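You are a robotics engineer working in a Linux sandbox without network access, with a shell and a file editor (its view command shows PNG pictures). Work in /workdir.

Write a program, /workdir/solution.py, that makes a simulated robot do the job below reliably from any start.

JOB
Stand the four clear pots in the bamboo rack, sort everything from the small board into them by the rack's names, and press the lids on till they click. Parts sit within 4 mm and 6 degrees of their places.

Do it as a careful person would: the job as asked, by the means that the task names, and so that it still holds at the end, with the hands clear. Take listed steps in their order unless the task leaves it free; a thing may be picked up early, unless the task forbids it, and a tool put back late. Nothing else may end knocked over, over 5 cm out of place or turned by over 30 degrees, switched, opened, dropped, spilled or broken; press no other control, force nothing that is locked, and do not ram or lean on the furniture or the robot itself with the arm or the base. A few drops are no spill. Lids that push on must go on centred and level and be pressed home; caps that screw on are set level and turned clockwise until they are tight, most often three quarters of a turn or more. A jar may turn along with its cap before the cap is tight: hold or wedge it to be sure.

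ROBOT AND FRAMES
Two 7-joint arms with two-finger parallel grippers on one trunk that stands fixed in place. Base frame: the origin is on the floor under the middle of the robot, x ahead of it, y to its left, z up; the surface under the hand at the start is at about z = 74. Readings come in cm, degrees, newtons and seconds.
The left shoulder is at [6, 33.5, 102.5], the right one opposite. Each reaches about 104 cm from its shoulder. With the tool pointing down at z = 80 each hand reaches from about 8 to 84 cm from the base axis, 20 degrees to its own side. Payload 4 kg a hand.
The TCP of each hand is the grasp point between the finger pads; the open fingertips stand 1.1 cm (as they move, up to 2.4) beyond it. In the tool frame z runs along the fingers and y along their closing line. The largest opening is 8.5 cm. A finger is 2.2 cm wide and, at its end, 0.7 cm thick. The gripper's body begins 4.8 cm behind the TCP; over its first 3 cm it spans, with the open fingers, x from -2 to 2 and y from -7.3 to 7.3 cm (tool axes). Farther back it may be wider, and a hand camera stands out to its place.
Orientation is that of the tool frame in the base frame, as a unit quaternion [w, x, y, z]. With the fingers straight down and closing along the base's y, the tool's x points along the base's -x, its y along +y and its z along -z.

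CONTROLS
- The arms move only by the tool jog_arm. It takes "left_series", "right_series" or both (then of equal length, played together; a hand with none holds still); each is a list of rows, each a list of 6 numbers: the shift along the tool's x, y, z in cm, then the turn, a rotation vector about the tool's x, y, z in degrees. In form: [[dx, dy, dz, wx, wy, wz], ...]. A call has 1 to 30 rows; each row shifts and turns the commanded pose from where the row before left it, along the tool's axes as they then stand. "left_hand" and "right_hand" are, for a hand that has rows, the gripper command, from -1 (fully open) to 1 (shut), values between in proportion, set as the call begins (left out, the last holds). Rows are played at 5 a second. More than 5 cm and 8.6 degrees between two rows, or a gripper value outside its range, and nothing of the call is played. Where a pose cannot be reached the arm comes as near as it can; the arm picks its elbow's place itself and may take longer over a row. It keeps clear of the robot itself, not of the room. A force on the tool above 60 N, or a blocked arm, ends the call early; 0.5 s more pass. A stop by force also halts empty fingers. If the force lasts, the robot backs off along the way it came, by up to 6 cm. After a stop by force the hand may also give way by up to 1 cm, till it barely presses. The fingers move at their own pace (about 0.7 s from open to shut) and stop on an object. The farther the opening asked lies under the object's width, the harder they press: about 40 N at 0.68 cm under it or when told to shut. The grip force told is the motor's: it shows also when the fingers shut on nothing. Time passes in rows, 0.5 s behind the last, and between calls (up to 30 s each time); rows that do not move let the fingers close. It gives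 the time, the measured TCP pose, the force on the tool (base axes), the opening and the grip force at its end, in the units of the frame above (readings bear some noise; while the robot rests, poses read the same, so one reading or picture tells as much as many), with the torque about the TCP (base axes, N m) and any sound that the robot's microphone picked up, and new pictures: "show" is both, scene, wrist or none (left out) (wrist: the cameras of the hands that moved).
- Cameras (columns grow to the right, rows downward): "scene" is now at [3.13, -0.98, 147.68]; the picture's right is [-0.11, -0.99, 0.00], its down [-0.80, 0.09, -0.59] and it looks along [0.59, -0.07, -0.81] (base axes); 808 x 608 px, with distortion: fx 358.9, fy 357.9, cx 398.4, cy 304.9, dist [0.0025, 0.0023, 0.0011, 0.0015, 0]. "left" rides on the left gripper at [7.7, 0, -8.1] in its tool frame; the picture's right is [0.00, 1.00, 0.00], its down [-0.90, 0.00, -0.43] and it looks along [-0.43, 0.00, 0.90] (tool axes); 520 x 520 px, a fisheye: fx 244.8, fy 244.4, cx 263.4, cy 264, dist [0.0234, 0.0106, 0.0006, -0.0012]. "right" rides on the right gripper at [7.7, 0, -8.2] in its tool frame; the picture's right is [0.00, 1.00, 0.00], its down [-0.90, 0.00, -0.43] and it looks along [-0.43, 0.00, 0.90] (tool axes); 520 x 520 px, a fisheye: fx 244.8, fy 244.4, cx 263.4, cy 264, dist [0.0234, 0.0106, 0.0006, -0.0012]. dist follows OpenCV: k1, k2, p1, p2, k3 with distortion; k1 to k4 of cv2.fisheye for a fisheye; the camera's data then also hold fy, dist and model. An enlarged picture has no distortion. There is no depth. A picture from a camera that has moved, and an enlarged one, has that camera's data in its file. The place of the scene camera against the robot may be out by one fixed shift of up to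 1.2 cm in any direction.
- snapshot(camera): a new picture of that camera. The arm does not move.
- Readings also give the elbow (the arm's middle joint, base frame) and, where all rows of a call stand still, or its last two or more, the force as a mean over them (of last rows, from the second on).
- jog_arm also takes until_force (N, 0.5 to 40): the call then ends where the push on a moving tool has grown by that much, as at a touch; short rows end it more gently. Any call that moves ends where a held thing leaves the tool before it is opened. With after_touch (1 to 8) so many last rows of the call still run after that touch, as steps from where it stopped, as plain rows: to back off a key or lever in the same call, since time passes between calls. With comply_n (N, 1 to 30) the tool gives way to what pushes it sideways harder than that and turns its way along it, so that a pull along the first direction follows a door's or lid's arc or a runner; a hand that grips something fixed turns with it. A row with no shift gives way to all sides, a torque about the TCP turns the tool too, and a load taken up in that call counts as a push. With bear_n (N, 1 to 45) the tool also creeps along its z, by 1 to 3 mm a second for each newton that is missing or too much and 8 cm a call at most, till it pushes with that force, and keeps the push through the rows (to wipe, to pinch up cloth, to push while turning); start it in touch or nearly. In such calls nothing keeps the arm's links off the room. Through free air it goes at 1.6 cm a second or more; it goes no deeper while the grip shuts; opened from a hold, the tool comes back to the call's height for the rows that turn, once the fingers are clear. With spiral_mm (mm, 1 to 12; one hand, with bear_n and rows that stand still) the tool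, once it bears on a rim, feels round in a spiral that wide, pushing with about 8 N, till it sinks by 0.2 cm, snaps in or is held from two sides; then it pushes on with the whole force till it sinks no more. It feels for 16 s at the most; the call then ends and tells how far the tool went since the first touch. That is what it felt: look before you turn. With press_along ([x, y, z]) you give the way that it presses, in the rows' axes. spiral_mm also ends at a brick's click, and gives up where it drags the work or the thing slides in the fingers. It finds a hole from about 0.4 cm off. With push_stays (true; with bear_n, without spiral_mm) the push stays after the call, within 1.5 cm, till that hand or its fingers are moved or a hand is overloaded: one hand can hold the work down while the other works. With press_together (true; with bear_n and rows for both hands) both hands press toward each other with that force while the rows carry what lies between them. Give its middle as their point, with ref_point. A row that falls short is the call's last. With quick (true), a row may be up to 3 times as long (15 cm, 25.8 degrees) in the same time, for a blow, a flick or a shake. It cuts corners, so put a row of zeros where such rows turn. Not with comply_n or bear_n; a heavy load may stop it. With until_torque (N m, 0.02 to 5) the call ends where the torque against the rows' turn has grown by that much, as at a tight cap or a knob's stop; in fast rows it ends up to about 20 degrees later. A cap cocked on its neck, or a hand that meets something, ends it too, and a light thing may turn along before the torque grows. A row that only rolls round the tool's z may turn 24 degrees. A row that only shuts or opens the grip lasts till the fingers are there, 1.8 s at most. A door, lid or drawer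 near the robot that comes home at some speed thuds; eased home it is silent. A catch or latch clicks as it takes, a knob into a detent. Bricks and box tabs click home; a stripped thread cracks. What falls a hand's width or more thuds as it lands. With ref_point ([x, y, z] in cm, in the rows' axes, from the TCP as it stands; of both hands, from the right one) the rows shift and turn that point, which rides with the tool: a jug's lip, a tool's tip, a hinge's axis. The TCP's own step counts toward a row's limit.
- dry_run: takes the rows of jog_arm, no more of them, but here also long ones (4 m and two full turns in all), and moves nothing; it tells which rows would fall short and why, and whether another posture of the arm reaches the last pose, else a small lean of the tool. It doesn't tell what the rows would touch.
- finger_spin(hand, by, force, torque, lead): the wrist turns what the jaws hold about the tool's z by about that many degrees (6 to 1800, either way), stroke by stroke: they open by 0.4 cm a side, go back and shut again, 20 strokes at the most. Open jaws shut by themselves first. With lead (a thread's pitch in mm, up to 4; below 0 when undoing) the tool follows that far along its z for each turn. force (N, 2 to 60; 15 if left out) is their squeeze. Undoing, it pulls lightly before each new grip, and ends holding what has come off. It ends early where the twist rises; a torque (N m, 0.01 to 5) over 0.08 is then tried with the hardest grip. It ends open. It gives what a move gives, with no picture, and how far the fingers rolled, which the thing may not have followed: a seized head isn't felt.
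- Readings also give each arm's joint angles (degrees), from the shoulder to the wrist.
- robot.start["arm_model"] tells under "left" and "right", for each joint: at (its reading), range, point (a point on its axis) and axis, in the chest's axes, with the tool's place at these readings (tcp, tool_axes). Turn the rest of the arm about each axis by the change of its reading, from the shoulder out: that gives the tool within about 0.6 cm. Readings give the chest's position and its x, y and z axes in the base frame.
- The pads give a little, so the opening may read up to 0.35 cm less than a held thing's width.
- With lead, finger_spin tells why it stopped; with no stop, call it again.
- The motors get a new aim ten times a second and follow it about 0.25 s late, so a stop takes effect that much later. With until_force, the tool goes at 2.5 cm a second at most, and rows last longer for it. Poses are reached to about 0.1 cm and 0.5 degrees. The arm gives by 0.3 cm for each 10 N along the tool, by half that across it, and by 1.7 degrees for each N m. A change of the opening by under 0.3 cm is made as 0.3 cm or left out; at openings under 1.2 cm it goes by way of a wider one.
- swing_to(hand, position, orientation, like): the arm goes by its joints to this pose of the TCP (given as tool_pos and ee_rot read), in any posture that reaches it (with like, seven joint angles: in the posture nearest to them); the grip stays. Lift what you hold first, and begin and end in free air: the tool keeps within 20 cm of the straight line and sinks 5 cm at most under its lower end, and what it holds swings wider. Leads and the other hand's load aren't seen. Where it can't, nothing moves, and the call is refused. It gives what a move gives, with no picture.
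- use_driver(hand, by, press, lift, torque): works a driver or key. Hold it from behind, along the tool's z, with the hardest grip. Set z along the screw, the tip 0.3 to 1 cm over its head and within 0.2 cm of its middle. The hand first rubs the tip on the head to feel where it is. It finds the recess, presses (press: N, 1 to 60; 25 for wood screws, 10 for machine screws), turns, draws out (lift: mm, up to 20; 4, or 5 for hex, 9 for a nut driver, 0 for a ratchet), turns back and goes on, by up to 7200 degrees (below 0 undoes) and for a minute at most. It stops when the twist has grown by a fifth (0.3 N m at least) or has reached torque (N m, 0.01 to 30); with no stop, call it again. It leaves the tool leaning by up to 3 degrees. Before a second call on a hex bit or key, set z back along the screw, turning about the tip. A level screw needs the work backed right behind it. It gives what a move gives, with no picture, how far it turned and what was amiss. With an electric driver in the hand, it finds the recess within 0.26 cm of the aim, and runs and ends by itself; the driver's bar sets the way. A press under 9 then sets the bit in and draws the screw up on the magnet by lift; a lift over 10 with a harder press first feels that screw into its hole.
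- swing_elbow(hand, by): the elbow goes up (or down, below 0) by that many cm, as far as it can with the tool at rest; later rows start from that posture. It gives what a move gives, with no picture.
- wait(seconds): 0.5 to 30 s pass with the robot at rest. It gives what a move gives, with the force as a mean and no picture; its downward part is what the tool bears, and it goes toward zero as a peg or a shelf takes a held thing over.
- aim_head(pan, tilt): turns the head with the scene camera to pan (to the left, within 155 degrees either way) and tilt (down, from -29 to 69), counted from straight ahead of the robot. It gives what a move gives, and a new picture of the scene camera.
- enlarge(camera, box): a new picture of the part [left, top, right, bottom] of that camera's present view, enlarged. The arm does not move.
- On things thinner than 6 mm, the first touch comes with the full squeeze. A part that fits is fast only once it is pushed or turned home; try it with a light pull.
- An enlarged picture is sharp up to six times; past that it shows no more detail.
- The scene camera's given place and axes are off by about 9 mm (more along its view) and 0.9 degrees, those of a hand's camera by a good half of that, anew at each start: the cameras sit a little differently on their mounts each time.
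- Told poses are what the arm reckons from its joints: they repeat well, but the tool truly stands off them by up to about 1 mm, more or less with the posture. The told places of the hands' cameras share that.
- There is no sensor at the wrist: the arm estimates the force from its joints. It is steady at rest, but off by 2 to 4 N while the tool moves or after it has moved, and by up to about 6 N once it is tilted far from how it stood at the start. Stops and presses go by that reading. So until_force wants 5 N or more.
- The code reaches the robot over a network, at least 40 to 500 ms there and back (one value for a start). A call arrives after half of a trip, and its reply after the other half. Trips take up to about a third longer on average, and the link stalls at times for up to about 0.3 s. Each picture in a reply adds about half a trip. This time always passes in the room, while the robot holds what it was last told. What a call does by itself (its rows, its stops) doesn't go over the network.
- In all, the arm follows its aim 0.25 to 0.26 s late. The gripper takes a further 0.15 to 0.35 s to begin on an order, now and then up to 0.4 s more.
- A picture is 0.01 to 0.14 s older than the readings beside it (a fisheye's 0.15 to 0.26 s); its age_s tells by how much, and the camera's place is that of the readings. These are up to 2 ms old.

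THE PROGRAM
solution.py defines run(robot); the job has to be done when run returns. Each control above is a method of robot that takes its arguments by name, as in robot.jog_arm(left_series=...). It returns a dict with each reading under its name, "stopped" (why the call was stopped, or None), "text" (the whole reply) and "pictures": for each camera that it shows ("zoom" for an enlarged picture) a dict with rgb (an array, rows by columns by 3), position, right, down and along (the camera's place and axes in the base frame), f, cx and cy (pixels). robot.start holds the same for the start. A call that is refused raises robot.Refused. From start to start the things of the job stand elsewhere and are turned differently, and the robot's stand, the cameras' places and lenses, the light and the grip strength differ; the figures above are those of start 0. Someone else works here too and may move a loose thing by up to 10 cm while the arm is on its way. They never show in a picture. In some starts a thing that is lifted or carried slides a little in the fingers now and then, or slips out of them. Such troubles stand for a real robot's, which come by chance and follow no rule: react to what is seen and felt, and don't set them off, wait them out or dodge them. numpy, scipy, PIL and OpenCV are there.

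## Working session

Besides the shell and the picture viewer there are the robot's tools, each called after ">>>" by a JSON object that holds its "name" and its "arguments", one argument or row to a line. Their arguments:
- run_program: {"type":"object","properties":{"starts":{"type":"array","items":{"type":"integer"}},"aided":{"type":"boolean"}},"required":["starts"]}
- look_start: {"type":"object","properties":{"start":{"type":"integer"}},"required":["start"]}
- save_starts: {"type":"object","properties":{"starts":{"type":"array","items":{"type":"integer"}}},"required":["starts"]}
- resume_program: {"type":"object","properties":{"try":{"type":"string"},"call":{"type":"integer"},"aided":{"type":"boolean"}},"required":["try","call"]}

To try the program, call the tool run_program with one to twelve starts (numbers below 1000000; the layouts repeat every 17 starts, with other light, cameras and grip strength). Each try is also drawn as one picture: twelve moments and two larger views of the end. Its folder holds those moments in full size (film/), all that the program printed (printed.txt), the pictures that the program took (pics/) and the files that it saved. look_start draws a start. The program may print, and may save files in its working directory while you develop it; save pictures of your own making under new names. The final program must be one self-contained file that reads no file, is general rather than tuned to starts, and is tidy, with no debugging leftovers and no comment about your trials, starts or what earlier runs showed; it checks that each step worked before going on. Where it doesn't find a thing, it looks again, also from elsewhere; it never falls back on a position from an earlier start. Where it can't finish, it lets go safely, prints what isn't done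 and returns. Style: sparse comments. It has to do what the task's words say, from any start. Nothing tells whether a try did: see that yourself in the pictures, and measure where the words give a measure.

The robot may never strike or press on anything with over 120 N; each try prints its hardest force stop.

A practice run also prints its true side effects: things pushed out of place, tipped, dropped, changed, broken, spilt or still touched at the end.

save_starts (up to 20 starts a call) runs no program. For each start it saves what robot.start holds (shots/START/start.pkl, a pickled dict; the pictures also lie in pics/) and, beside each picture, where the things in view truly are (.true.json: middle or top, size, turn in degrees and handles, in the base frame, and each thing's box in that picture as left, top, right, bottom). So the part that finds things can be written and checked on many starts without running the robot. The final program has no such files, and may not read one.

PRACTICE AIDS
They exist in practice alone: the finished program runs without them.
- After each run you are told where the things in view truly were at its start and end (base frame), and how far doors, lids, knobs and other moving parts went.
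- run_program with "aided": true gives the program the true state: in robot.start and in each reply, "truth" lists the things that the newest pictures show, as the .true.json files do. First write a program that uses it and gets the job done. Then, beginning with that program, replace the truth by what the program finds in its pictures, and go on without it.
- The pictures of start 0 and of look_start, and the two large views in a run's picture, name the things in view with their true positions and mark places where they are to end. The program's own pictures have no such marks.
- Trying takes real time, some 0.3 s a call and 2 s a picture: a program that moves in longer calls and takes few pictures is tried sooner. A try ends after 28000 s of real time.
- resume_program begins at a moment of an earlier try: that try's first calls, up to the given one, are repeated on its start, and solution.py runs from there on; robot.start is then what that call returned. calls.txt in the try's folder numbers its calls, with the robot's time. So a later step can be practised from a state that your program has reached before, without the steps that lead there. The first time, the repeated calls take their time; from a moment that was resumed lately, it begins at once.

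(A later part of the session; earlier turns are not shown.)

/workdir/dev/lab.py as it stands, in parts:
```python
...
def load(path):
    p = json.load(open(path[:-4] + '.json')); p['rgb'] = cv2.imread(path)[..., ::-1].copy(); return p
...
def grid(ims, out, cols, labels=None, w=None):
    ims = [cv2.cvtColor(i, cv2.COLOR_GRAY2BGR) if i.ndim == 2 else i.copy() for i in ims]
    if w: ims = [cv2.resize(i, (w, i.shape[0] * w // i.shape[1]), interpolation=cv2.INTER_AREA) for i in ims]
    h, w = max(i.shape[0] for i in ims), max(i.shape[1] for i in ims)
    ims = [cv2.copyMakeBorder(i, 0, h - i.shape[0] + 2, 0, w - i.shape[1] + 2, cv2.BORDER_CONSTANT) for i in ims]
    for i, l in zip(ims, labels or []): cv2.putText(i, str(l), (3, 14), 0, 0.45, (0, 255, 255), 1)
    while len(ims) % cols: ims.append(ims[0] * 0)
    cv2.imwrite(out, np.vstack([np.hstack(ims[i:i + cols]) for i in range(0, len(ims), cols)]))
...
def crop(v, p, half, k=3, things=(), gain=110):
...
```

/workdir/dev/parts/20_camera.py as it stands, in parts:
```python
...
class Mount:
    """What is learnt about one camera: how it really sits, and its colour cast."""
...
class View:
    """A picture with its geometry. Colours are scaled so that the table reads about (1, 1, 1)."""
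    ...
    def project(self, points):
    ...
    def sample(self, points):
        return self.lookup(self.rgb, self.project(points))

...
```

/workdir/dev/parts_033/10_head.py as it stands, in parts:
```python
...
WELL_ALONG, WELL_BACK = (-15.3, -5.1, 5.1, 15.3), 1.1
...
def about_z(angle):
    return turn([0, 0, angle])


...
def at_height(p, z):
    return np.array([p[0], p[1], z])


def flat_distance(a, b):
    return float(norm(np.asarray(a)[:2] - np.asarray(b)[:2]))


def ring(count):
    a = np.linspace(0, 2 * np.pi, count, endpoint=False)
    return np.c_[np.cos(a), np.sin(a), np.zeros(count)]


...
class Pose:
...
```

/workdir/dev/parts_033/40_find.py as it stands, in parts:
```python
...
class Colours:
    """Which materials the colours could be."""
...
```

>>> {"name": "run_program", "arguments": {
  "starts": [87,88,89,90,91,92,93,94,95,96,97,98]
}}

```text
start 87: the program ran to its end; ended at 714 s after 311 calls; force stops 0; side effects: none; picture: runs/050_start87/film.png
truly, at the start (base frame, cm): bamboo prep rack middle [58.1, -19.0, 75.0], turned -90.0 degrees; prep pot middle [43.9, 0.1, 76.7], turned -179.0 degrees; prep pot middle [43.7, -11.5, 76.7], turned -81.0 degrees; prep pot middle [42.6, -23.8, 76.7], turned -88.0 degrees; prep pot middle [42.9, -37.5, 76.7], turned -67.0 degrees; small peeled onion middle [38.9, 30.8, 75.6], turned 152.0 degrees; small peeled onion middle [78.5, 12.5, 75.6], turned 165.0 degrees; small peeled onion middle [73.0, 10.1, 75.6], turned -20.0 degrees; small jalapeno middle [70.0, 3.1, 75.0], turned 95.0 degrees; small jalapeno middle [37.8, 22.6, 75.1], turned -139.0 degrees; thyme bunch middle [52.8, 33.6, 75.1], turned 85.0 degrees; scallion bunch middle [41.4, 13.0, 76.4],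 turned -82.0 degrees; prep pot lid middle [38.3, -50.9, 75.6], turned 98.0 degrees; prep pot lid middle [56.5, -49.2, 75.6], turned -168.0 degrees; prep pot lid middle [76.8, -46.6, 75.6], turned 27.0 degrees; prep pot lid middle [76.7, 24.7, 75.6], turned 67.0 degrees
truly, at the end (base frame, cm): bamboo prep rack middle [58.1, -19.0, 75.0], turned -90.0 degrees; prep pot middle [59.3, -3.7, 77.3], turned 152.0 degrees; prep pot middle [59.3, -13.8, 77.3], turned -91.0 degrees; prep pot middle [59.3, -24.0, 77.3], turned -148.0 degrees; prep pot middle [59.4, -34.4, 77.3], turned -65.0 degrees; small peeled onion middle [58.0, -5.0, 76.6], turned 46.0 degrees; small jalapeno middle [60.7, -13.8, 76.0], turned 61.0 degrees; small jalapeno middle [58.5, -13.4, 76.1], turned -106.0 degrees; thyme bunch middle [59.5, -24.3, 75.9], turned 90.0 degrees; scallion bunch middle [59.7, -33.8, 76.0], turned -149.0 degrees; prep pot lid middle [59.4, -34.4, 81.1], turned 109.0 degrees; prep pot lid middle [59.3, -13.8, 81.1], turned 168.0 degrees; prep pot lid middle [59.3, -24.0, 81.1], turned 6.0 degrees; prep pot lid middle [59.3, -3.7, 81.1], turned 7.0 degrees; white pizza box lid middle [54.8, 48.5, 74.2], turned to 0.0 degrees (shut 90.0, open 0.0); white pizza box right lid wing middle [44.2, 48.2, 74.2], turned to 0.0 degrees (shut 90.0, open 0.0)
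truly, parts that move: white pizza box lid turns from 90 (shut) to 0 (open) degrees: 0 at the start, 0 to 0 on the way, 0 at the end; white pizza box right lid wing turns from 90 (shut) to 0 (open) degrees: 0 at the start, 0 to 0 on the way, 0 at the end
Setback: the pot slipped out of the fingers.
Setback: the pot has to be tried afresh.
Setback: the scallion slipped out of the fingers.
Setback: the scallion has to be tried afresh.
Setback: the fingers did not get hold of the lid.
The pots stand in the rack, filled and closed.

start 88: the program ran to its end; ended at 649 s after 260 calls; force stops 0; side effects: none; picture: runs/050_start88/film.png
truly, at the start (base frame, cm): bamboo prep rack middle [66.7, -5.9, 75.0], turned -92.0 degrees; prep pot middle [47.8, 12.9, 76.7], turned -100.0 degrees; prep pot middle [50.1, -0.7, 76.7], turned -164.0 degrees; prep pot middle [49.4, -14.3, 76.7], turned -87.0 degrees; prep pot middle [49.1, -26.0, 76.7], turned -88.0 degrees; small peeled onion middle [52.4, 43.1, 75.6], turned 109.0 degrees; small peeled onion middle [75.8, 36.8, 75.6], turned -18.0 degrees; small peeled onion middle [67.8, 27.1, 75.6], turned 135.0 degrees; small jalapeno middle [44.4, 39.1, 76.4], turned -95.0 degrees; small jalapeno middle [55.5, 27.0, 76.4], turned 43.0 degrees; thyme bunch middle [68.2, 36.2, 74.9], turned -79.0 degrees; scallion bunch middle [46.2, 28.1, 76.4], turned 54.0 degrees; prep pot lid middle [47.0, -39.7, 75.6], turned 126.0 degrees; prep pot lid middle [65.1, -39.3, 75.6], turned -88.0 degrees; prep pot lid middle [84.6, -33.6, 75.6], turned -95.0 degrees; prep pot lid middle [81.9, 25.6, 75.6], turned 130.0 degrees
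truly, at the end (base frame, cm): bamboo prep rack middle [66.8, -5.9, 75.0], turned -92.0 degrees; prep pot middle [68.5, 9.3, 77.3], turned -78.0 degrees; prep pot middle [68.2, -0.8, 77.3], turned 176.0 degrees; prep pot middle [67.8, -10.9, 77.3], turned -120.0 degrees; prep pot middle [67.6, -21.2, 77.3], turned -98.0 degrees; small peeled onion middle [66.8, 10.7, 76.6], turned -15.0 degrees; small peeled onion middle [67.3, 7.3, 76.6], turned -2.0 degrees; small jalapeno middle [70.4, -1.1, 76.0], turned -145.0 degrees; small jalapeno middle [67.7, -0.9, 75.7], turned 46.0 degrees; thyme bunch middle [68.4, -11.2, 75.9], turned -94.0 degrees; scallion bunch middle [67.7, -21.3, 76.0], turned 43.0 degrees; prep pot lid middle [67.6, -21.2, 81.1], turned 76.0 degrees; prep pot lid middle [67.8, -10.9, 81.1], turned -8.0 degrees; prep pot lid middle [68.2, -0.8, 81.1], turned -45.0 degrees; prep pot lid middle [68.5, 9.3, 81.1], turned 69.0 degrees; white pizza box lid flap middle [59.8, 47.4, 74.1], turned to 0.0 degrees (shut 90.0, open 0.0)
truly, parts that move: white pizza box lid flap turns from 90 (shut) to 0 (open) degrees: 0 at the start, 0 to 0 on the way, 0 at the end
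The pots stand in the rack, filled and closed.

start 89: the program ran to its end; ended at 707 s after 270 calls; force stops 0; side effects: none; picture: runs/050_start89/film.png
truly, at the start (base frame, cm): bamboo prep rack middle [55.3, -15.8, 75.0], turned -102.0 degrees; prep pot middle [38.2, 1.2, 76.7], turned -91.0 degrees; prep pot middle [37.3, -10.1, 76.7], turned -84.0 degrees; prep pot middle [37.8, -22.1, 76.7], turned -87.0 degrees; prep pot middle [37.3, -38.5, 76.7], turned -85.0 degrees; small peeled onion middle [54.1, 30.4, 75.6], turned 85.0 degrees; small peeled onion middle [70.0, 23.1, 75.6], turned -110.0 degrees; small peeled onion middle [61.9, 24.2, 75.6], turned 171.0 degrees; small jalapeno middle [53.0, 18.0, 76.4], turned -33.0 degrees; small jalapeno middle [44.0, 10.5, 76.4], turned 87.0 degrees; thyme bunch middle [36.0, 26.2, 76.3], turned 114.0 degrees; scallion bunch middle [33.1, 11.6, 75.2], turned -112.0 degrees; prep pot lid middle [38.8, -52.5, 75.6], turned 75.0 degrees; prep pot lid middle [51.5, -45.8, 75.6], turned -87.0 degrees; prep pot lid middle [64.7, -48.6, 75.6], turned -170.0 degrees; prep pot lid middle [74.0, 13.4, 75.6], turned 174.0 degrees
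truly, at the end (base frame, cm): bamboo prep rack middle [55.3, -15.8, 75.0], turned -102.0 degrees; prep pot middle [59.6, -1.0, 77.3], turned -121.0 degrees; prep pot middle [57.3, -10.9, 77.3], turned -95.0 degrees; prep pot middle [55.3, -21.0, 77.3], turned -97.0 degrees; prep pot middle [53.4, -30.9, 77.3], turned -83.0 degrees; small peeled onion middle [57.4, -1.0, 76.6], turned 180.0 degrees; small jalapeno middle [57.9, -11.5, 76.0], turned 41.0 degrees; small jalapeno middle [55.8, -11.2, 76.0], turned 43.0 degrees; thyme bunch middle [55.5, -20.5, 76.0], turned 36.0 degrees; scallion bunch middle [53.5, -30.2, 76.2], turned -145.0 degrees; prep pot lid middle [53.4, -30.9, 81.1], turned 94.0 degrees; prep pot lid middle [57.3, -10.9, 81.1], turned -117.0 degrees; prep pot lid middle [55.3, -21.0, 81.1], turned -180.0 degrees; prep pot lid middle [59.6, -1.0, 81.1], turned 124.0 degrees; white pizza box lid middle [49.8, 48.5, 74.1], turned to 0.0 degrees (shut 90.0, open 0.0); white pizza box lid flap middle [49.8, 37.4, 74.1], turned to 0.0 degrees (shut 90.0, open 0.0)
truly, parts that move: white pizza box lid turns from 90 (shut) to 0 (open) degrees: 0 at the start, 0 to 0 on the way, 0 at the end; white pizza box lid flap turns from 90 (shut) to 0 (open) degrees: 0 at the start, 0 to 0 on the way, 0 at the end
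The pots stand in the rack, filled and closed.

start 90: the program ran to its end; ended at 734 s after 263 calls; force stops 0; side effects: none; picture: runs/050_start90/film.png
truly, at the start (base frame, cm): bamboo prep rack middle [58.0, -4.5, 75.0], turned -92.0 degrees; prep pot middle [41.9, 10.9, 76.7], turned -94.0 degrees; prep pot middle [42.1, -1.3, 76.7], turned -83.0 degrees; prep pot middle [42.5, -12.9, 76.7], turned -91.0 degrees; prep pot middle [40.3, -28.6, 76.7], turned 96.0 degrees; small peeled onion middle [78.3, 21.7, 75.6], turned -36.0 degrees; small peeled onion middle [68.9, 15.6, 75.6], turned -92.0 degrees; small peeled onion middle [56.4, 25.9, 77.0], turned 138.0 degrees; small jalapeno middle [60.5, 44.6, 75.0], turned -63.0 degrees; small jalapeno middle [46.6, 22.6, 76.4], turned 35.0 degrees; thyme bunch middle [35.5, 33.7, 74.9], turned 28.0 degrees; scallion bunch middle [36.5, 23.2, 75.8], turned -43.0 degrees; prep pot lid middle [41.7, -42.4, 75.6], turned -139.0 degrees; prep pot lid middle [55.9, -38.5, 75.6], turned 72.0 degrees; prep pot lid middle [71.2, -43.1, 75.6], turned -35.0 degrees; prep pot lid middle [77.5, 33.5, 75.6], turned 151.0 degrees
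truly, at the end (base frame, cm): bamboo prep rack middle [58.0, -4.7, 75.0], turned -92.0 degrees; prep pot middle [59.9, 10.4, 77.3], turned -70.0 degrees; prep pot middle [59.5, 0.5, 77.3], turned -115.0 degrees; prep pot middle [58.9, -9.8, 77.3], turned -102.0 degrees; prep pot middle [58.5, -19.8, 77.3], turned 87.0 degrees; small peeled onion middle [58.7, 10.1, 76.7], turned -120.0 degrees; small peeled onion middle [61.7, 9.0, 76.6], turned -11.0 degrees; small jalapeno middle [58.7, 0.5, 76.0], turned -96.0 degrees; small jalapeno middle [60.3, 0.9, 75.8], turned 89.0 degrees; thyme bunch middle [59.2, -9.6, 75.9], turned 50.0 degrees; scallion bunch middle [58.3, -19.9, 76.0], turned -134.0 degrees; prep pot lid middle [58.5, -19.8, 81.1], turned -148.0 degrees; prep pot lid middle [59.5, 0.5, 81.1], turned 12.0 degrees; prep pot lid middle [58.9, -9.8, 81.1], turned -66.0 degrees; prep pot lid middle [59.9, 10.4, 81.1], turned -169.0 degrees; white pizza box lid flap middle [54.8, 47.4, 74.2], turned to -0.0 degrees (shut 90.0, open 0.0)
truly, parts that move: white pizza box lid flap turns from 90 (shut) to 0 (open) degrees: -0 at the start, -0 to -0 on the way, -0 at the end; white pizza box lid turns from 90 (shut) to 0 (open) degrees: 0 at the start, 0 to 0 on the way, 0 at the end; white pizza box right lid wing turns from 90 (shut) to 0 (open) degrees: -0 at the start, -0 to -0 on the way, -0 at the end
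The pots stand in the rack, filled and closed.

start 91: the program ran to its end; ended at 642 s after 285 calls; force stops 0; side effects: none; picture: runs/050_start91/film.png
truly, at the start (base frame, cm): bamboo prep rack middle [65.5, -12.8, 75.0], turned -95.0 degrees; prep pot middle [48.6, 5.1, 76.7], turned -82.0 degrees; prep pot middle [49.5, -7.3, 76.7], turned -93.0 degrees; prep pot middle [49.1, -18.9, 76.7], turned -91.0 degrees; prep pot middle [48.1, -30.6, 76.7], turned -91.0 degrees; small peeled onion middle [82.7, 21.3, 75.6], turned 123.0 degrees; small peeled onion middle [62.4, 13.8, 77.0], turned -53.0 degrees; small peeled onion middle [48.3, 26.5, 77.0], turned -2.0 degrees; small jalapeno middle [76.5, 31.5, 75.0], turned -94.0 degrees; small jalapeno middle [50.0, 37.0, 75.0], turned -123.0 degrees; thyme bunch middle [66.2, 36.8, 74.9], turned -24.0 degrees; scallion bunch middle [46.5, 19.5, 76.4], turned 103.0 degrees; prep pot lid middle [47.8, -42.8, 75.6], turned -83.0 degrees; prep pot lid middle [63.6, -45.4, 75.6], turned -67.0 degrees; prep pot lid middle [84.5, -41.9, 75.6], turned 123.0 degrees; prep pot lid middle [73.7, 21.6, 75.6], turned -84.0 degrees
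truly, at the end (base frame, cm): bamboo prep rack middle [65.6, -12.8, 75.0], turned -95.0 degrees; prep pot middle [68.3, 2.2, 77.3], turned -65.0 degrees; prep pot middle [67.3, -7.9, 77.3], turned -133.0 degrees; prep pot middle [66.4, -18.0, 77.3], turned -91.0 degrees; prep pot middle [65.4, -28.2, 77.3], turned -101.0 degrees; small peeled onion middle [66.6, 0.6, 76.7], turned -16.0 degrees; small jalapeno middle [69.0, -7.1, 75.8], turned -103.0 degrees; small jalapeno middle [67.3, -8.2, 75.8], turned -84.0 degrees; thyme bunch middle [66.7, -17.9, 75.9], turned -153.0 degrees; scallion bunch middle [65.5, -28.2, 76.0], turned 30.0 degrees; prep pot lid middle [66.4, -18.0, 81.1], turned -73.0 degrees; prep pot lid middle [65.4, -28.2, 81.1], turned -66.0 degrees; prep pot lid middle [67.3, -7.9, 81.1], turned -157.0 degrees; prep pot lid middle [68.3, 2.2, 81.1], turned -75.0 degrees; white pizza box right lid wing middle [49.2, 53.2, 74.1], turned to 0.0 degrees (shut 90.0, open 0.0); white pizza box lid flap middle [59.8, 42.4, 74.1], turned to 0.0 degrees (shut 90.0, open 0.0)
truly, parts that move: white pizza box right lid wing turns from 90 (shut) to 0 (open) degrees: 0 at the start, 0 to 0 on the way, 0 at the end; white pizza box lid flap turns from 90 (shut) to 0 (open) degrees: 0 at the start, 0 to 0 on the way, 0 at the end
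Setback: the fingers did not get hold of the pot.
The pots stand in the rack, filled and closed.

start 92: the program ran to its end; ended at 602 s after 264 calls; force stops 0; side effects: none; picture: runs/050_start92/film.png
truly, at the start (base frame, cm): bamboo prep rack middle [57.0, -10.8, 75.0], turned -92.0 degrees; prep pot middle [43.3, 4.9, 76.7], turned -88.0 degrees; prep pot middle [42.4, -6.8, 76.7], turned -85.0 degrees; prep pot middle [42.6, -19.0, 76.7], turned -88.0 degrees; prep pot middle [41.8, -30.1, 76.7], turned -88.0 degrees; small peeled onion middle [59.5, 25.3, 77.0], turned 48.0 degrees; small peeled onion middle [60.6, 38.5, 75.6], turned 124.0 degrees; small peeled onion middle [68.1, -9.5, 75.6], turned -84.0 degrees; small jalapeno middle [53.3, 24.5, 76.4], turned -180.0 degrees; small jalapeno middle [73.4, 29.6, 75.0], turned 49.0 degrees; thyme bunch middle [41.2, 22.0, 76.3], turned -53.0 degrees; scallion bunch middle [50.0, 38.4, 75.2], turned -115.0 degrees; prep pot lid middle [41.8, -43.9, 75.6], turned -84.0 degrees; prep pot lid middle [55.1, -39.9, 75.6], turned -86.0 degrees; prep pot lid middle [70.9, -42.6, 75.6], turned 17.0 degrees; prep pot lid middle [75.8, 16.5, 75.6], turned -169.0 degrees
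truly, at the end (base frame, cm): bamboo prep rack middle [57.0, -10.7, 75.0], turned -92.0 degrees; prep pot middle [58.6, 4.4, 77.3], turned -121.0 degrees; prep pot middle [58.4, -5.5, 77.3], turned -96.0 degrees; prep pot middle [58.0, -15.8, 77.3], turned -89.0 degrees; prep pot middle [57.6, -25.9, 77.3], turned -95.0 degrees; small peeled onion middle [59.1, 2.5, 76.6], turned 96.0 degrees; small peeled onion middle [56.4, 5.2, 76.6], turned -175.0 degrees; small jalapeno middle [59.6, -4.7, 76.0], turned -121.0 degrees; small jalapeno middle [56.9, -6.4, 75.7], turned 101.0 degrees; thyme bunch middle [57.8, -15.5, 76.0], turned -129.0 degrees; scallion bunch middle [58.1, -26.4, 76.0], turned -89.0 degrees; prep pot lid middle [57.6, -25.9, 81.1], turned -84.0 degrees; prep pot lid middle [58.4, -5.5, 81.1], turned -116.0 degrees; prep pot lid middle [58.0, -15.8, 81.1], turned 8.0 degrees; prep pot lid middle [58.6, 4.4, 81.1], turned -130.0 degrees; white pizza box lid flap middle [54.6, 42.4, 74.2], turned to -0.0 degrees (shut 90.0, open 0.0)
truly, parts that move: white pizza box lid flap turns from 90 (shut) to 0 (open) degrees: -0 at the start, -0 to -0 on the way, -0 at the end; white pizza box lid turns from 90 (shut) to 0 (open) degrees: 0 at the start, 0 to 0 on the way, 0 at the end
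The pots stand in the rack, filled and closed.

start 93: the program ran to its end; ended at 691 s after 265 calls; force stops 0; side effects: none; picture: runs/050_start93/film.png
truly, at the start (base frame, cm): bamboo prep rack middle [56.7, -9.2, 75.0], turned -89.0 degrees; prep pot middle [40.8, 6.3, 76.7], turned -84.0 degrees; prep pot middle [42.3, -6.8, 76.7], turned -98.0 degrees; prep pot middle [43.5, -18.2, 76.7], turned -90.0 degrees; prep pot middle [39.9, -31.1, 76.7], turned 84.0 degrees; small peeled onion middle [53.8, 38.6, 75.6], turned 114.0 degrees; small peeled onion middle [68.4, 6.2, 75.6], turned 31.0 degrees; small peeled onion middle [61.0, 36.7, 75.6], turned 27.0 degrees; small jalapeno middle [44.7, 28.4, 76.4], turned -42.0 degrees; small jalapeno middle [46.5, 36.3, 75.0], turned 20.0 degrees; thyme bunch middle [66.8, 29.7, 74.9], turned 172.0 degrees; scallion bunch middle [38.3, 17.8, 76.0], turned 158.0 degrees; prep pot lid middle [45.8, -46.5, 75.6], turned -53.0 degrees; prep pot lid middle [61.2, -45.5, 75.6], turned -152.0 degrees; prep pot lid middle [81.9, -40.5, 75.6], turned 13.0 degrees; prep pot lid middle [80.6, 19.2, 75.6], turned 114.0 degrees
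truly, at the end (base frame, cm): bamboo prep rack middle [56.8, -9.2, 75.0], turned -89.0 degrees; prep pot middle [57.9, 6.2, 77.3], turned -114.0 degrees; prep pot middle [58.0, -4.1, 77.3], turned -99.0 degrees; prep pot middle [58.1, -14.2, 77.3], turned -101.0 degrees; prep pot middle [58.2, -24.4, 77.3], turned 73.0 degrees; small peeled onion middle [55.8, 7.2, 76.6], turned -168.0 degrees; small peeled onion middle [58.2, 3.9, 76.6], turned 52.0 degrees; small jalapeno middle [58.8, -2.9, 76.0], turned -96.0 degrees; small jalapeno middle [57.7, -5.0, 76.0], turned 88.0 degrees; thyme bunch middle [58.3, -14.9, 76.0], turned -98.0 degrees; scallion bunch middle [58.0, -24.1, 76.0], turned 30.0 degrees; prep pot lid middle [58.2, -24.4, 81.1], turned -53.0 degrees; prep pot lid middle [58.1, -14.2, 81.1], turned -133.0 degrees; prep pot lid middle [58.0, -4.1, 81.1], turned 103.0 degrees; prep pot lid middle [57.9, 6.2, 81.1], turned 44.0 degrees; white pizza box lid flap middle [54.8, 42.4, 74.1], turned to 0.0 degrees (shut 90.0, open 0.0)
truly, parts that move: white pizza box lid flap turns from 90 (shut) to 0 (open) degrees: 0 at the start, 0 to 0 on the way, 0 at the end; white pizza box lid turns from 90 (shut) to 0 (open) degrees: 0 at the start, 0 to 0 on the way, 0 at the end
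The pots stand in the rack, filled and closed.

start 94: the program ran to its end; ended at 606 s after 264 calls; force stops 0; side effects: none; picture: runs/050_start94/film.png
truly, at the start (base frame, cm): bamboo prep rack middle [58.0, -12.0, 75.0], turned -90.0 degrees; prep pot middle [41.8, 5.8, 76.7], turned -180.0 degrees; prep pot middle [43.3, -6.8, 76.7], turned -98.0 degrees; prep pot middle [43.9, -18.3, 76.7], turned -90.0 degrees; prep pot middle [43.1, -32.5, 76.7], turned 129.0 degrees; small peeled onion middle [48.5, 38.7, 75.6], turned 56.0 degrees; small peeled onion middle [60.6, 11.0, 75.6], turned 164.0 degrees; small peeled onion middle [42.8, 35.3, 75.6], turned -101.0 degrees; small jalapeno middle [57.6, 30.8, 76.4], turned -44.0 degrees; small jalapeno middle [65.7, 33.1, 75.0], turned 167.0 degrees; thyme bunch middle [43.7, 27.9, 76.3], turned -142.0 degrees; scallion bunch middle [43.3, 16.9, 76.4], turned 168.0 degrees; prep pot lid middle [43.2, -47.1, 75.6], turned 38.0 degrees; prep pot lid middle [57.8, -41.8, 75.6], turned -98.0 degrees; prep pot lid middle [76.9, -42.2, 75.6], turned -146.0 degrees; prep pot lid middle [82.0, 25.6, 75.6], turned -44.0 degrees
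truly, at the end (base frame, cm): bamboo prep rack middle [58.1, -12.0, 75.0], turned -90.0 degrees; prep pot middle [59.3, 3.3, 77.3], turned 150.0 degrees; prep pot middle [59.1, -6.8, 77.3], turned -108.0 degrees; prep pot middle [59.3, -16.9, 77.3], turned -91.0 degrees; prep pot middle [59.3, -27.3, 77.3], turned 118.0 degrees; small peeled onion middle [57.5, 3.9, 76.6], turned 126.0 degrees; small peeled onion middle [59.3, 1.1, 76.6], turned -91.0 degrees; small jalapeno middle [60.4, -6.3, 76.0], turned -120.0 degrees; small jalapeno middle [57.0, -5.9, 76.1], turned -142.0 degrees; thyme bunch middle [59.8, -16.8, 75.9], turned -89.0 degrees; scallion bunch middle [59.8, -26.9, 76.0], turned -154.0 degrees; prep pot lid middle [59.3, -27.3, 81.1], turned 28.0 degrees; prep pot lid middle [59.1, -6.8, 81.1], turned -128.0 degrees; prep pot lid middle [59.3, -16.9, 81.1], turned 174.0 degrees; prep pot lid middle [59.3, 3.3, 81.1], turned -124.0 degrees; white pizza box lid flap middle [54.8, 42.4, 74.1], turned to 0.0 degrees (shut 90.0, open 0.0)
truly, parts that move: white pizza box lid flap turns from 90 (shut) to 0 (open) degrees: 0 at the start, 0 to 0 on the way, 0 at the end; white pizza box lid turns from 90 (shut) to 0 (open) degrees: 0 at the start, 0 to 0 on the way, 0 at the end
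The pots stand in the rack, filled and closed.

start 95: the program ran to its end; ended at 706 s after 278 calls; force stops 0; side effects: none; picture: runs/050_start95/film.png
truly, at the start (base frame, cm): bamboo prep rack middle [66.6, -7.8, 75.0], turned -98.0 degrees; prep pot middle [49.4, 10.5, 76.7], turned -95.0 degrees; prep pot middle [47.4, -1.6, 76.7], turned -82.0 degrees; prep pot middle [49.7, -14.1, 76.7], turned -84.0 degrees; prep pot middle [47.6, -27.7, 76.7], turned -91.0 degrees; small peeled onion middle [67.8, 43.8, 75.7], turned -146.0 degrees; small peeled onion middle [62.0, 16.1, 75.6], turned -5.0 degrees; small peeled onion middle [52.9, 40.9, 75.6], turned 134.0 degrees; small jalapeno middle [70.5, 40.1, 75.0], turned 32.0 degrees; small jalapeno middle [55.2, 33.0, 76.4], turned 171.0 degrees; thyme bunch middle [42.6, 38.4, 75.0], turned -178.0 degrees; scallion bunch middle [53.4, 24.2, 76.4], turned -36.0 degrees; prep pot lid middle [46.0, -40.7, 75.6], turned 53.0 degrees; prep pot lid middle [62.0, -37.5, 75.6], turned -15.0 degrees; prep pot lid middle [84.8, -39.6, 75.6], turned -32.0 degrees; prep pot lid middle [75.1, 25.6, 75.6], turned -120.0 degrees
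truly, at the end (base frame, cm): bamboo prep rack middle [66.7, -7.7, 75.0], turned -98.0 degrees; prep pot middle [70.1, 7.2, 77.3], turned -86.0 degrees; prep pot middle [68.7, -2.9, 77.3], turned -104.0 degrees; prep pot middle [67.2, -13.0, 77.3], turned -113.0 degrees; prep pot middle [65.8, -23.1, 77.3], turned -100.0 degrees; small peeled onion middle [71.4, 5.5, 76.6], turned 92.0 degrees; small peeled onion middle [68.0, 6.1, 76.7], turned -156.0 degrees; small jalapeno middle [68.5, -4.1, 76.2], turned 89.0 degrees; small jalapeno middle [70.2, -2.5, 76.0], turned 72.0 degrees; thyme bunch middle [67.3, -13.7, 76.0], turned 96.0 degrees; scallion bunch middle [66.0, -22.4, 76.0], turned -145.0 degrees; prep pot lid middle [65.8, -23.1, 81.1], turned 13.0 degrees; prep pot lid middle [67.2, -13.0, 81.1], turned 6.0 degrees; prep pot lid middle [68.7, -2.9, 81.1], turned 38.0 degrees; prep pot lid middle [70.1, 7.2, 81.1], turned -141.0 degrees; white pizza box lid flap middle [59.8, 47.4, 74.1], turned to 0.0 degrees (shut 90.0, open 0.0)
truly, parts that move: white pizza box lid flap turns from 90 (shut) to 0 (open) degrees: 0 at the start, 0 to 0 on the way, 0 at the end; white pizza box right lid wing turns from 90 (shut) to 0 (open) degrees: 0 at the start, 0 to 0 on the way, 0 at the end
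Setback: the fingers did not get hold of the lid.
The pots stand in the rack, filled and closed.

start 96: the program ran to its end; ended at 853 s after 342 calls; force stops 0; side effects: none; picture: runs/050_start96/film.png
truly, at the start (base frame, cm): bamboo prep rack middle [57.6, -12.7, 75.0], turned -92.0 degrees; prep pot middle [43.5, 6.2, 76.7], turned -90.0 degrees; prep pot middle [42.2, -6.8, 76.7], turned -88.0 degrees; prep pot middle [43.5, -18.2, 76.7], turned -90.0 degrees; prep pot middle [40.9, -30.0, 76.7], turned -23.0 degrees; small peeled onion middle [66.1, 36.0, 75.6], turned -51.0 degrees; small peeled onion middle [59.2, 30.8, 77.0], turned -16.0 degrees; small peeled onion middle [69.3, 6.2, 75.6], turned 93.0 degrees; small jalapeno middle [54.8, 37.9, 74.8], turned -115.0 degrees; small jalapeno middle [54.2, 11.4, 75.1], turned -45.0 degrees; thyme bunch middle [43.3, 35.5, 75.5], turned 14.0 degrees; scallion bunch middle [42.9, 18.1, 76.4], turned -128.0 degrees; prep pot lid middle [42.1, -45.8, 75.6], turned 121.0 degrees; prep pot lid middle [55.6, -42.2, 75.6], turned -85.0 degrees; prep pot lid middle [69.0, -44.0, 75.6], turned -38.0 degrees; prep pot lid middle [70.3, 18.3, 75.6], turned -129.0 degrees
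truly, at the end (base frame, cm): bamboo prep rack middle [57.6, -12.7, 75.0], turned -92.0 degrees; prep pot middle [59.5, 2.5, 77.3], turned -120.0 degrees; prep pot middle [59.0, -7.5, 77.3], turned -101.0 degrees; prep pot middle [58.5, -18.0, 77.3], turned -100.0 degrees; prep pot middle [57.9, -28.0, 77.3], turned -23.0 degrees; small peeled onion middle [60.4, 0.4, 76.6], turned -4.0 degrees; small jalapeno middle [57.6, -7.7, 75.8], turned -39.0 degrees; small jalapeno middle [59.6, -6.7, 76.1], turned -90.0 degrees; thyme bunch middle [58.6, -18.2, 75.9], turned 91.0 degrees; scallion bunch middle [57.9, -27.7, 76.0], turned -151.0 degrees; prep pot lid middle [57.9, -28.0, 81.1], turned 141.0 degrees; prep pot lid middle [59.0, -7.5, 81.1], turned -105.0 degrees; prep pot lid middle [58.5, -18.0, 81.1], turned -47.0 degrees; prep pot lid middle [59.5, 2.5, 81.1], turned -119.0 degrees; white pizza box lid flap middle [55.2, 42.0, 74.1], turned to -0.0 degrees (shut 90.0, open 0.0); white pizza box right lid wing middle [44.5, 52.7, 74.2], turned to 0.0 degrees (shut 90.0, open 0.0)
truly, parts that move: white pizza box lid flap turns from 90 (shut) to 0 (open) degrees: -0 at the start, -0 to -0 on the way, -0 at the end; white pizza box right lid wing turns from 90 (shut) to 0 (open) degrees: 0 at the start, 0 to 0 on the way, 0 at the end; white pizza box lid turns from 90 (shut) to 0 (open) degrees: 0 at the start, 0 to 0 on the way, 0 at the end
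Setback: no further onion is in sight.
Setback: the thyme is not where it was seen.
The pots stand in the rack, filled and closed.

start 97: the program ran to its end; ended at 675 s after 286 calls; force stops 0; side effects: none; picture: runs/050_start97/film.png
truly, at the start (base frame, cm): bamboo prep rack middle [73.7, -5.0, 75.0], turned -91.0 degrees; prep pot middle [53.0, 11.2, 76.7], turned -86.0 degrees; prep pot middle [55.5, -1.2, 76.7], turned -88.0 degrees; prep pot middle [58.3, -13.7, 76.7], turned 178.0 degrees; prep pot middle [53.5, -28.2, 76.7], turned -83.0 degrees; small peeled onion middle [59.4, 42.0, 75.6], turned -163.0 degrees; small peeled onion middle [63.0, 35.3, 77.0], turned 24.0 degrees; small peeled onion middle [67.9, 21.7, 77.0], turned -10.0 degrees; small jalapeno middle [78.3, 39.4, 75.0], turned -156.0 degrees; small jalapeno middle [60.3, 28.5, 76.4], turned -73.0 degrees; thyme bunch middle [50.0, 31.8, 76.3], turned -67.0 degrees; scallion bunch middle [51.1, 22.0, 76.4], turned 174.0 degrees; prep pot lid middle [53.2, -44.2, 75.6], turned -125.0 degrees; prep pot lid middle [68.0, -35.4, 75.6], turned 46.0 degrees; prep pot lid middle [86.9, -37.4, 75.6], turned 26.0 degrees; prep pot lid middle [85.7, 25.6, 75.6], turned 131.0 degrees
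truly, at the end (base frame, cm): bamboo prep rack middle [73.7, -4.9, 75.0], turned -90.0 degrees; prep pot middle [75.1, 10.4, 77.3], turned -28.0 degrees; prep pot middle [75.0, 0.3, 77.3], turned -93.0 degrees; prep pot middle [74.9, -10.0, 77.3], turned 124.0 degrees; prep pot middle [74.8, -20.1, 77.3], turned -44.0 degrees; small peeled onion middle [74.3, 8.4, 76.7], turned 154.0 degrees; small jalapeno middle [75.1, -0.8, 75.8], turned 129.0 degrees; small jalapeno middle [76.0, 2.0, 75.8], turned -71.0 degrees; thyme bunch middle [75.6, -9.4, 75.9], turned -18.0 degrees; scallion bunch middle [75.1, -19.9, 76.0], turned 164.0 degrees; prep pot lid middle [74.8, -20.1, 81.1], turned -25.0 degrees; prep pot lid middle [75.0, 0.3, 81.1], turned 66.0 degrees; prep pot lid middle [74.9, -10.0, 81.1], turned 75.0 degrees; prep pot lid middle [75.1, 10.4, 81.1], turned 101.0 degrees; white pizza box right lid wing middle [54.2, 58.2, 74.1], turned to 0.0 degrees (shut 90.0, open 0.0); white pizza box lid flap middle [64.8, 47.4, 74.1], turned to 0.0 degrees (shut 90.0, open 0.0)
truly, parts that move: white pizza box right lid wing turns from 90 (shut) to 0 (open) degrees: 0 at the start, 0 to 0 on the way, 0 at the end; white pizza box lid flap turns from 90 (shut) to 0 (open) degrees: 0 at the start, 0 to 0 on the way, 0 at the end
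Setback: the fingers met something on their way to the thyme.
The pots stand in the rack, filled and closed.

start 98: the program ran to its end; ended at 731 s after 267 calls; force stops 0; side effects: none; picture: runs/050_start98/film.png
truly, at the start (base frame, cm): bamboo prep rack middle [57.5, -10.1, 75.0], turned -91.0 degrees; prep pot middle [44.4, 5.2, 76.7], turned -91.0 degrees; prep pot middle [44.0, -6.9, 76.7], turned -82.0 degrees; prep pot middle [44.3, -19.4, 76.7], turned -90.0 degrees; prep pot middle [43.5, -30.2, 76.7], turned -90.0 degrees; small peeled onion middle [68.3, 9.6, 75.6], turned 166.0 degrees; small peeled onion middle [63.8, 24.0, 75.6], turned 26.0 degrees; small peeled onion middle [57.9, 36.9, 75.6], turned -14.0 degrees; small jalapeno middle [58.1, 15.5, 76.4], turned -14.0 degrees; small jalapeno middle [50.9, 15.1, 76.4], turned 7.0 degrees; thyme bunch middle [37.8, 22.5, 74.9], turned -153.0 degrees; scallion bunch middle [40.8, 36.2, 75.0], turned -4.0 degrees; prep pot lid middle [41.0, -44.2, 75.6], turned -159.0 degrees; prep pot lid middle [57.7, -38.7, 75.6], turned -10.0 degrees; prep pot lid middle [75.7, -41.0, 75.6], turned 106.0 degrees; prep pot lid middle [81.0, 19.6, 75.6], turned 2.0 degrees
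truly, at the end (base frame, cm): bamboo prep rack middle [57.7, -9.9, 75.0], turned -91.0 degrees; prep pot middle [59.1, 5.4, 77.3], turned -121.0 degrees; prep pot middle [58.9, -4.7, 77.3], turned -83.0 degrees; prep pot middle [58.8, -15.1, 77.3], turned -99.0 degrees; prep pot middle [58.7, -25.2, 77.3], turned -100.0 degrees; small peeled onion middle [58.3, 3.3, 76.6], turned -81.0 degrees; small jalapeno middle [60.2, -4.5, 76.0], turned 49.0 degrees; small jalapeno middle [56.9, -3.7, 75.7], turned 82.0 degrees; thyme bunch middle [58.7, -14.8, 76.0], turned -128.0 degrees; scallion bunch middle [59.0, -25.1, 76.0], turned 15.0 degrees; prep pot lid middle [58.7, -25.2, 81.1], turned -159.0 degrees; prep pot lid middle [58.9, -4.7, 81.1], turned -39.0 degrees; prep pot lid middle [58.8, -15.1, 81.1], turned 175.0 degrees; prep pot lid middle [59.1, 5.4, 81.1], turned -68.0 degrees; white pizza box lid flap middle [54.8, 42.4, 74.1], turned to 0.0 degrees (shut 90.0, open 0.0); white pizza box lid middle [54.8, 53.5, 74.1], turned to 0.0 degrees (shut 90.0, open 0.0)
truly, parts that move: white pizza box lid flap turns from 90 (shut) to 0 (open) degrees: 0 at the start, 0 to 0 on the way, 0 at the end; white pizza box lid turns from 90 (shut) to 0 (open) degrees: 0 at the start, 0 to 0 on the way, 0 at the end
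The pots stand in the rack, filled and closed.
```

```bash
cd /workdir/dev; cat > t51.py <<'EOF'
from lab import *
E={87:((58.1,-19.0,-90),[(59.3,-3.7),(59.3,-13.8),(59.3,-24.0),(59.4,-34.4)]),
88:((66.8,-5.9,-92),[(68.5,9.3),(68.2,-.8),(67.8,-10.9),(67.6,-21.2)]),
89:((55.3,-15.8,-102),[(59.6,-1.0),(57.3,-10.9),(55.3,-21.0),(53.4,-30.9)]),
90:((58.0,-4.7,-92),[(59.9,10.4),(59.5,.5),(58.9,-9.8),(58.5,-19.8)]),
91:((65.6,-12.8,-95),[(68.3,2.2),(67.3,-7.9),(66.4,-18.0),(65.4,-28.2)]),
92:((57.0,-10.7,-92),[(58.6,4.4),(58.4,-5.5),(58.0,-15.8),(57.6,-25.9)]),
93:((56.8,-9.2,-89),[(57.9,6.2),(58.0,-4.1),(58.1,-14.2),(58.2,-24.4)]),
94:((58.1,-12.0,-90),[(59.3,3.3),(59.1,-6.8),(59.3,-16.9),(59.3,-27.3)]),
95:((66.7,-7.7,-98),[(70.1,7.2),(68.7,-2.9),(67.2,-13.0),(65.8,-23.1)]),
96:((57.6,-12.7,-92),[(59.5,2.5),(59.0,-7.5),(58.5,-18.0),(57.9,-28.0)]),
97:((73.7,-4.9,-90),[(75.1,10.4),(75.0,.3),(74.9,-10.0),(74.8,-20.1)]),
98:((57.7,-9.9,-91),[(59.1,5.4),(58.9,-4.7),(58.8,-15.1),(58.7,-25.2)])}
ims=[];L=[]
for s,((x,y,yaw),pots) in E.items():
    rack=Pose(np.array([x,y,76.]),about_z(yaw)); seats=[rack@[a,WELL_BACK,0] for a in WELL_ALONG]
    print(s,[round(flat_distance(p,q),2) for p,q in zip(pots,seats)])
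    d=f'/workdir/runs/050_start{s}'; best=[]
    for g in glob.glob(d+'/pics/*_left.png')+glob.glob(d+'/pics/*_right.png'):
        j=json.load(open(g[:-4]+'.json')); best.append((int(os.path.basename(g).split('_')[0]),g,j))
    best.sort(key=lambda b:b[0]); pick=None
    for n,g,j in best:
        if not(flat_distance(j['position'],seats[0])<19 and j['position'][2]<100): continue
        v=View(load(g),Mount(gain=np.ones(3,np.float32)/110),74.); c=at_height(seats[0],77.5); q=v.project(np.array([c]))[0]
        if not(90<q[0]<430 and 70<q[1]<300): continue
        if Colours(v.sample(c+2.5*ring(24))).teal.mean()>0.2: break
        pick=(crop(v,c,85,2,gain=140),f'{s} pic {n}')
    ims.append(pick[0]); L.append(pick[1])
grid(ims,'m0.png',4,L)
EOF
python t51.py
```

```text
87 [0.1, 0.14, 0.14, 0.22]
88 [0.08, 0.13, 0.16, 0.24]
89 [0.08, 0.2, 0.02, 0.23]
90 [0.31, 0.26, 0.04, 0.24]
91 [0.31, 0.18, 0.15, 0.07]
92 [0.16, 0.19, 0.09, 0.13]
93 [0.28, 0.19, 0.14, 0.09]
94 [0.1, 0.14, 0.22, 0.1]
95 [0.21, 0.22, 0.15, 0.17]
96 [0.27, 0.19, 0.17, 0.27]
97 [0.3, 0.22, 0.1, 0.1]
98 [0.04, 0.12, 0.12, 0.17]
```

View /workdir/dev/m0.png

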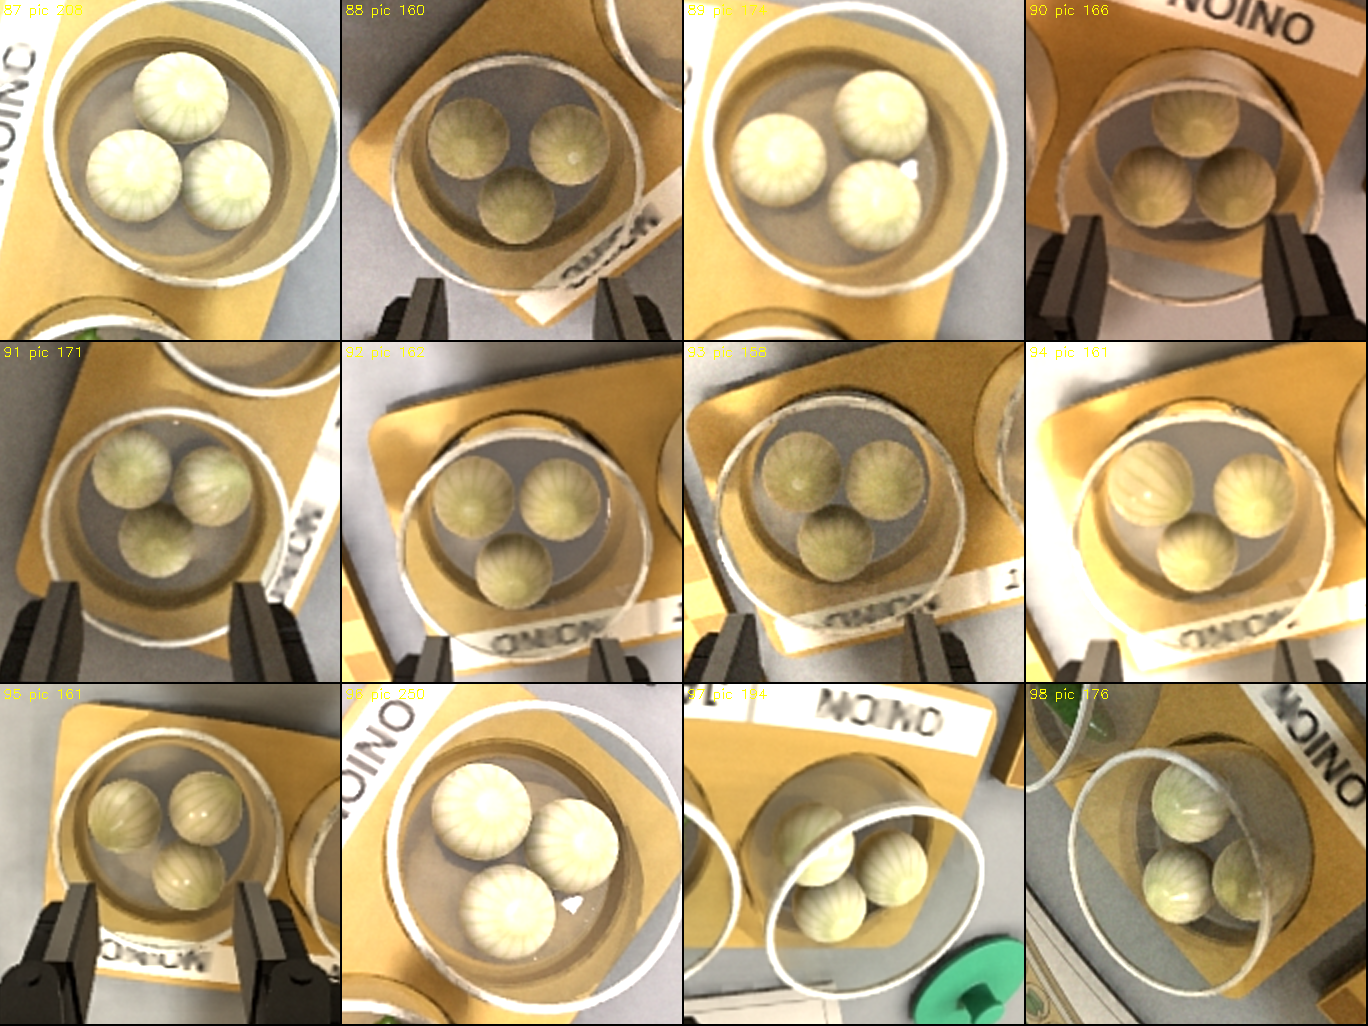

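View /workdir/runs/050_start96/film.png

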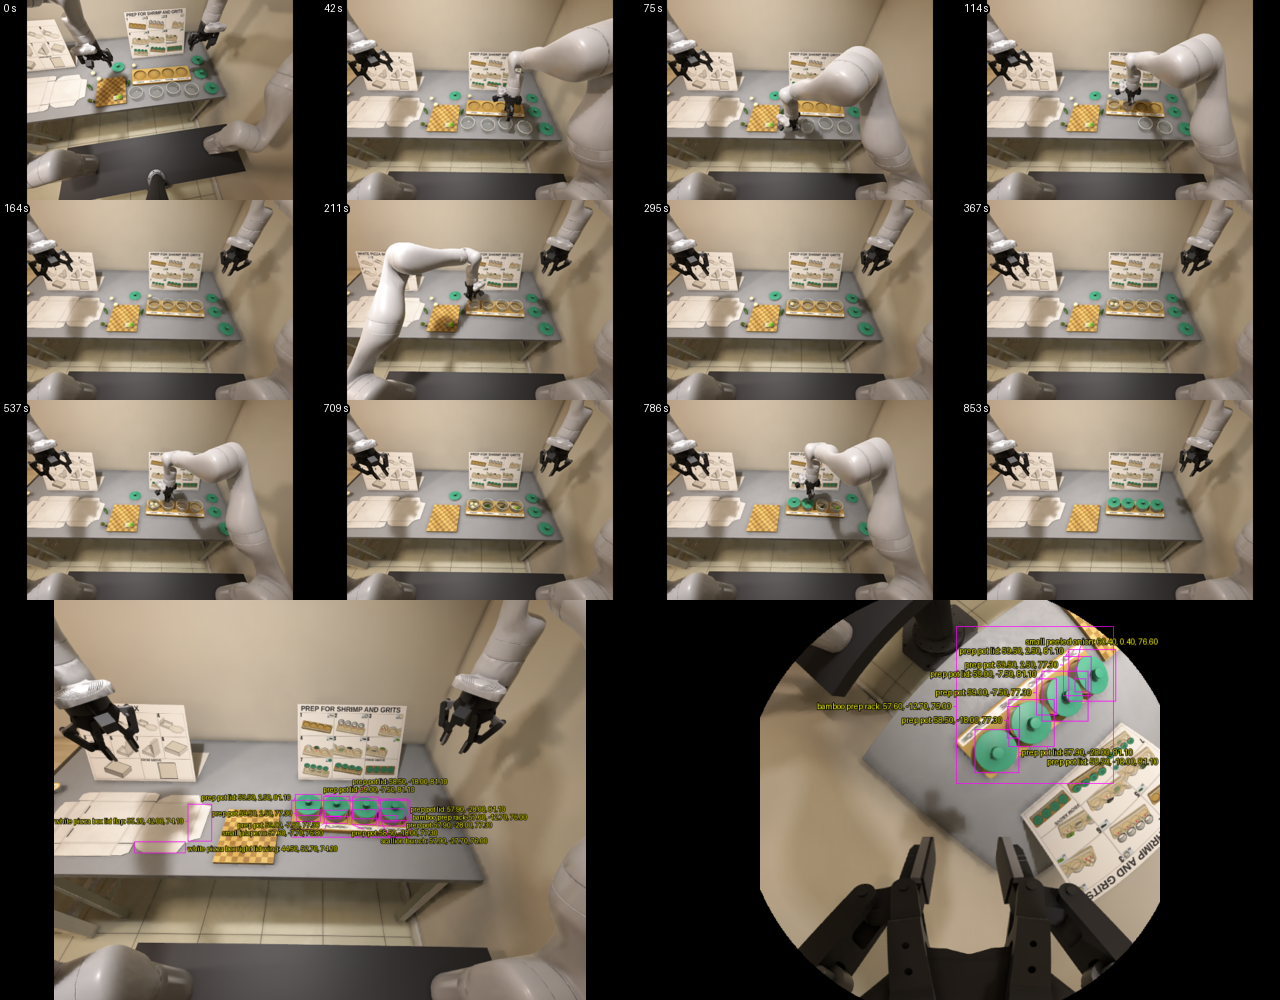

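```bash
cd /workdir && md5sum solution.py dev/final_050.py && wc -l solution.py && python3 -m py_compile solution.py && echo compiled && grep -nE "open\(|pickle|np\.load|imread|imwrite|truth|\.save\(" solution.py; grep -n "#" solution.py | head -60
```

```text
4ea24c8e7a5fc7bdf00973fbc66e7984  solution.py
4ea24c8e7a5fc7bdf00973fbc66e7984  dev/final_050.py
1783 solution.py
compiled
65:# ---------------------------------------------------------------- geometry
191:# ---------------------------------------------------------------- pictures
336:# ---------------------------------------------------------------- fitting outlines to pictures
514:# ---------------------------------------------------------------- finding things
517:# Lightness against the surroundings, redness and grain.
520:# Places along a piece, and its half width there.
746:# ---------------------------------------------------------------- what is where
912:# ---------------------------------------------------------------- arms
1124:# ---------------------------------------------------------------- planning
1158:        # Held off centre, an onion can be set against the pot's wall, which leaves room for the others.
1345:# ---------------------------------------------------------------- looking
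1494:# ---------------------------------------------------------------- the job
1539:    # ------------------------------------------------------------ getting about
1611:    # ------------------------------------------------------------ steps
1656:                    # Glare can hide a thing from a hand's camera; then the head's sighting stands.
1763:        # The arm gives outward under a push, so the push leans inward to bear straight down.
```

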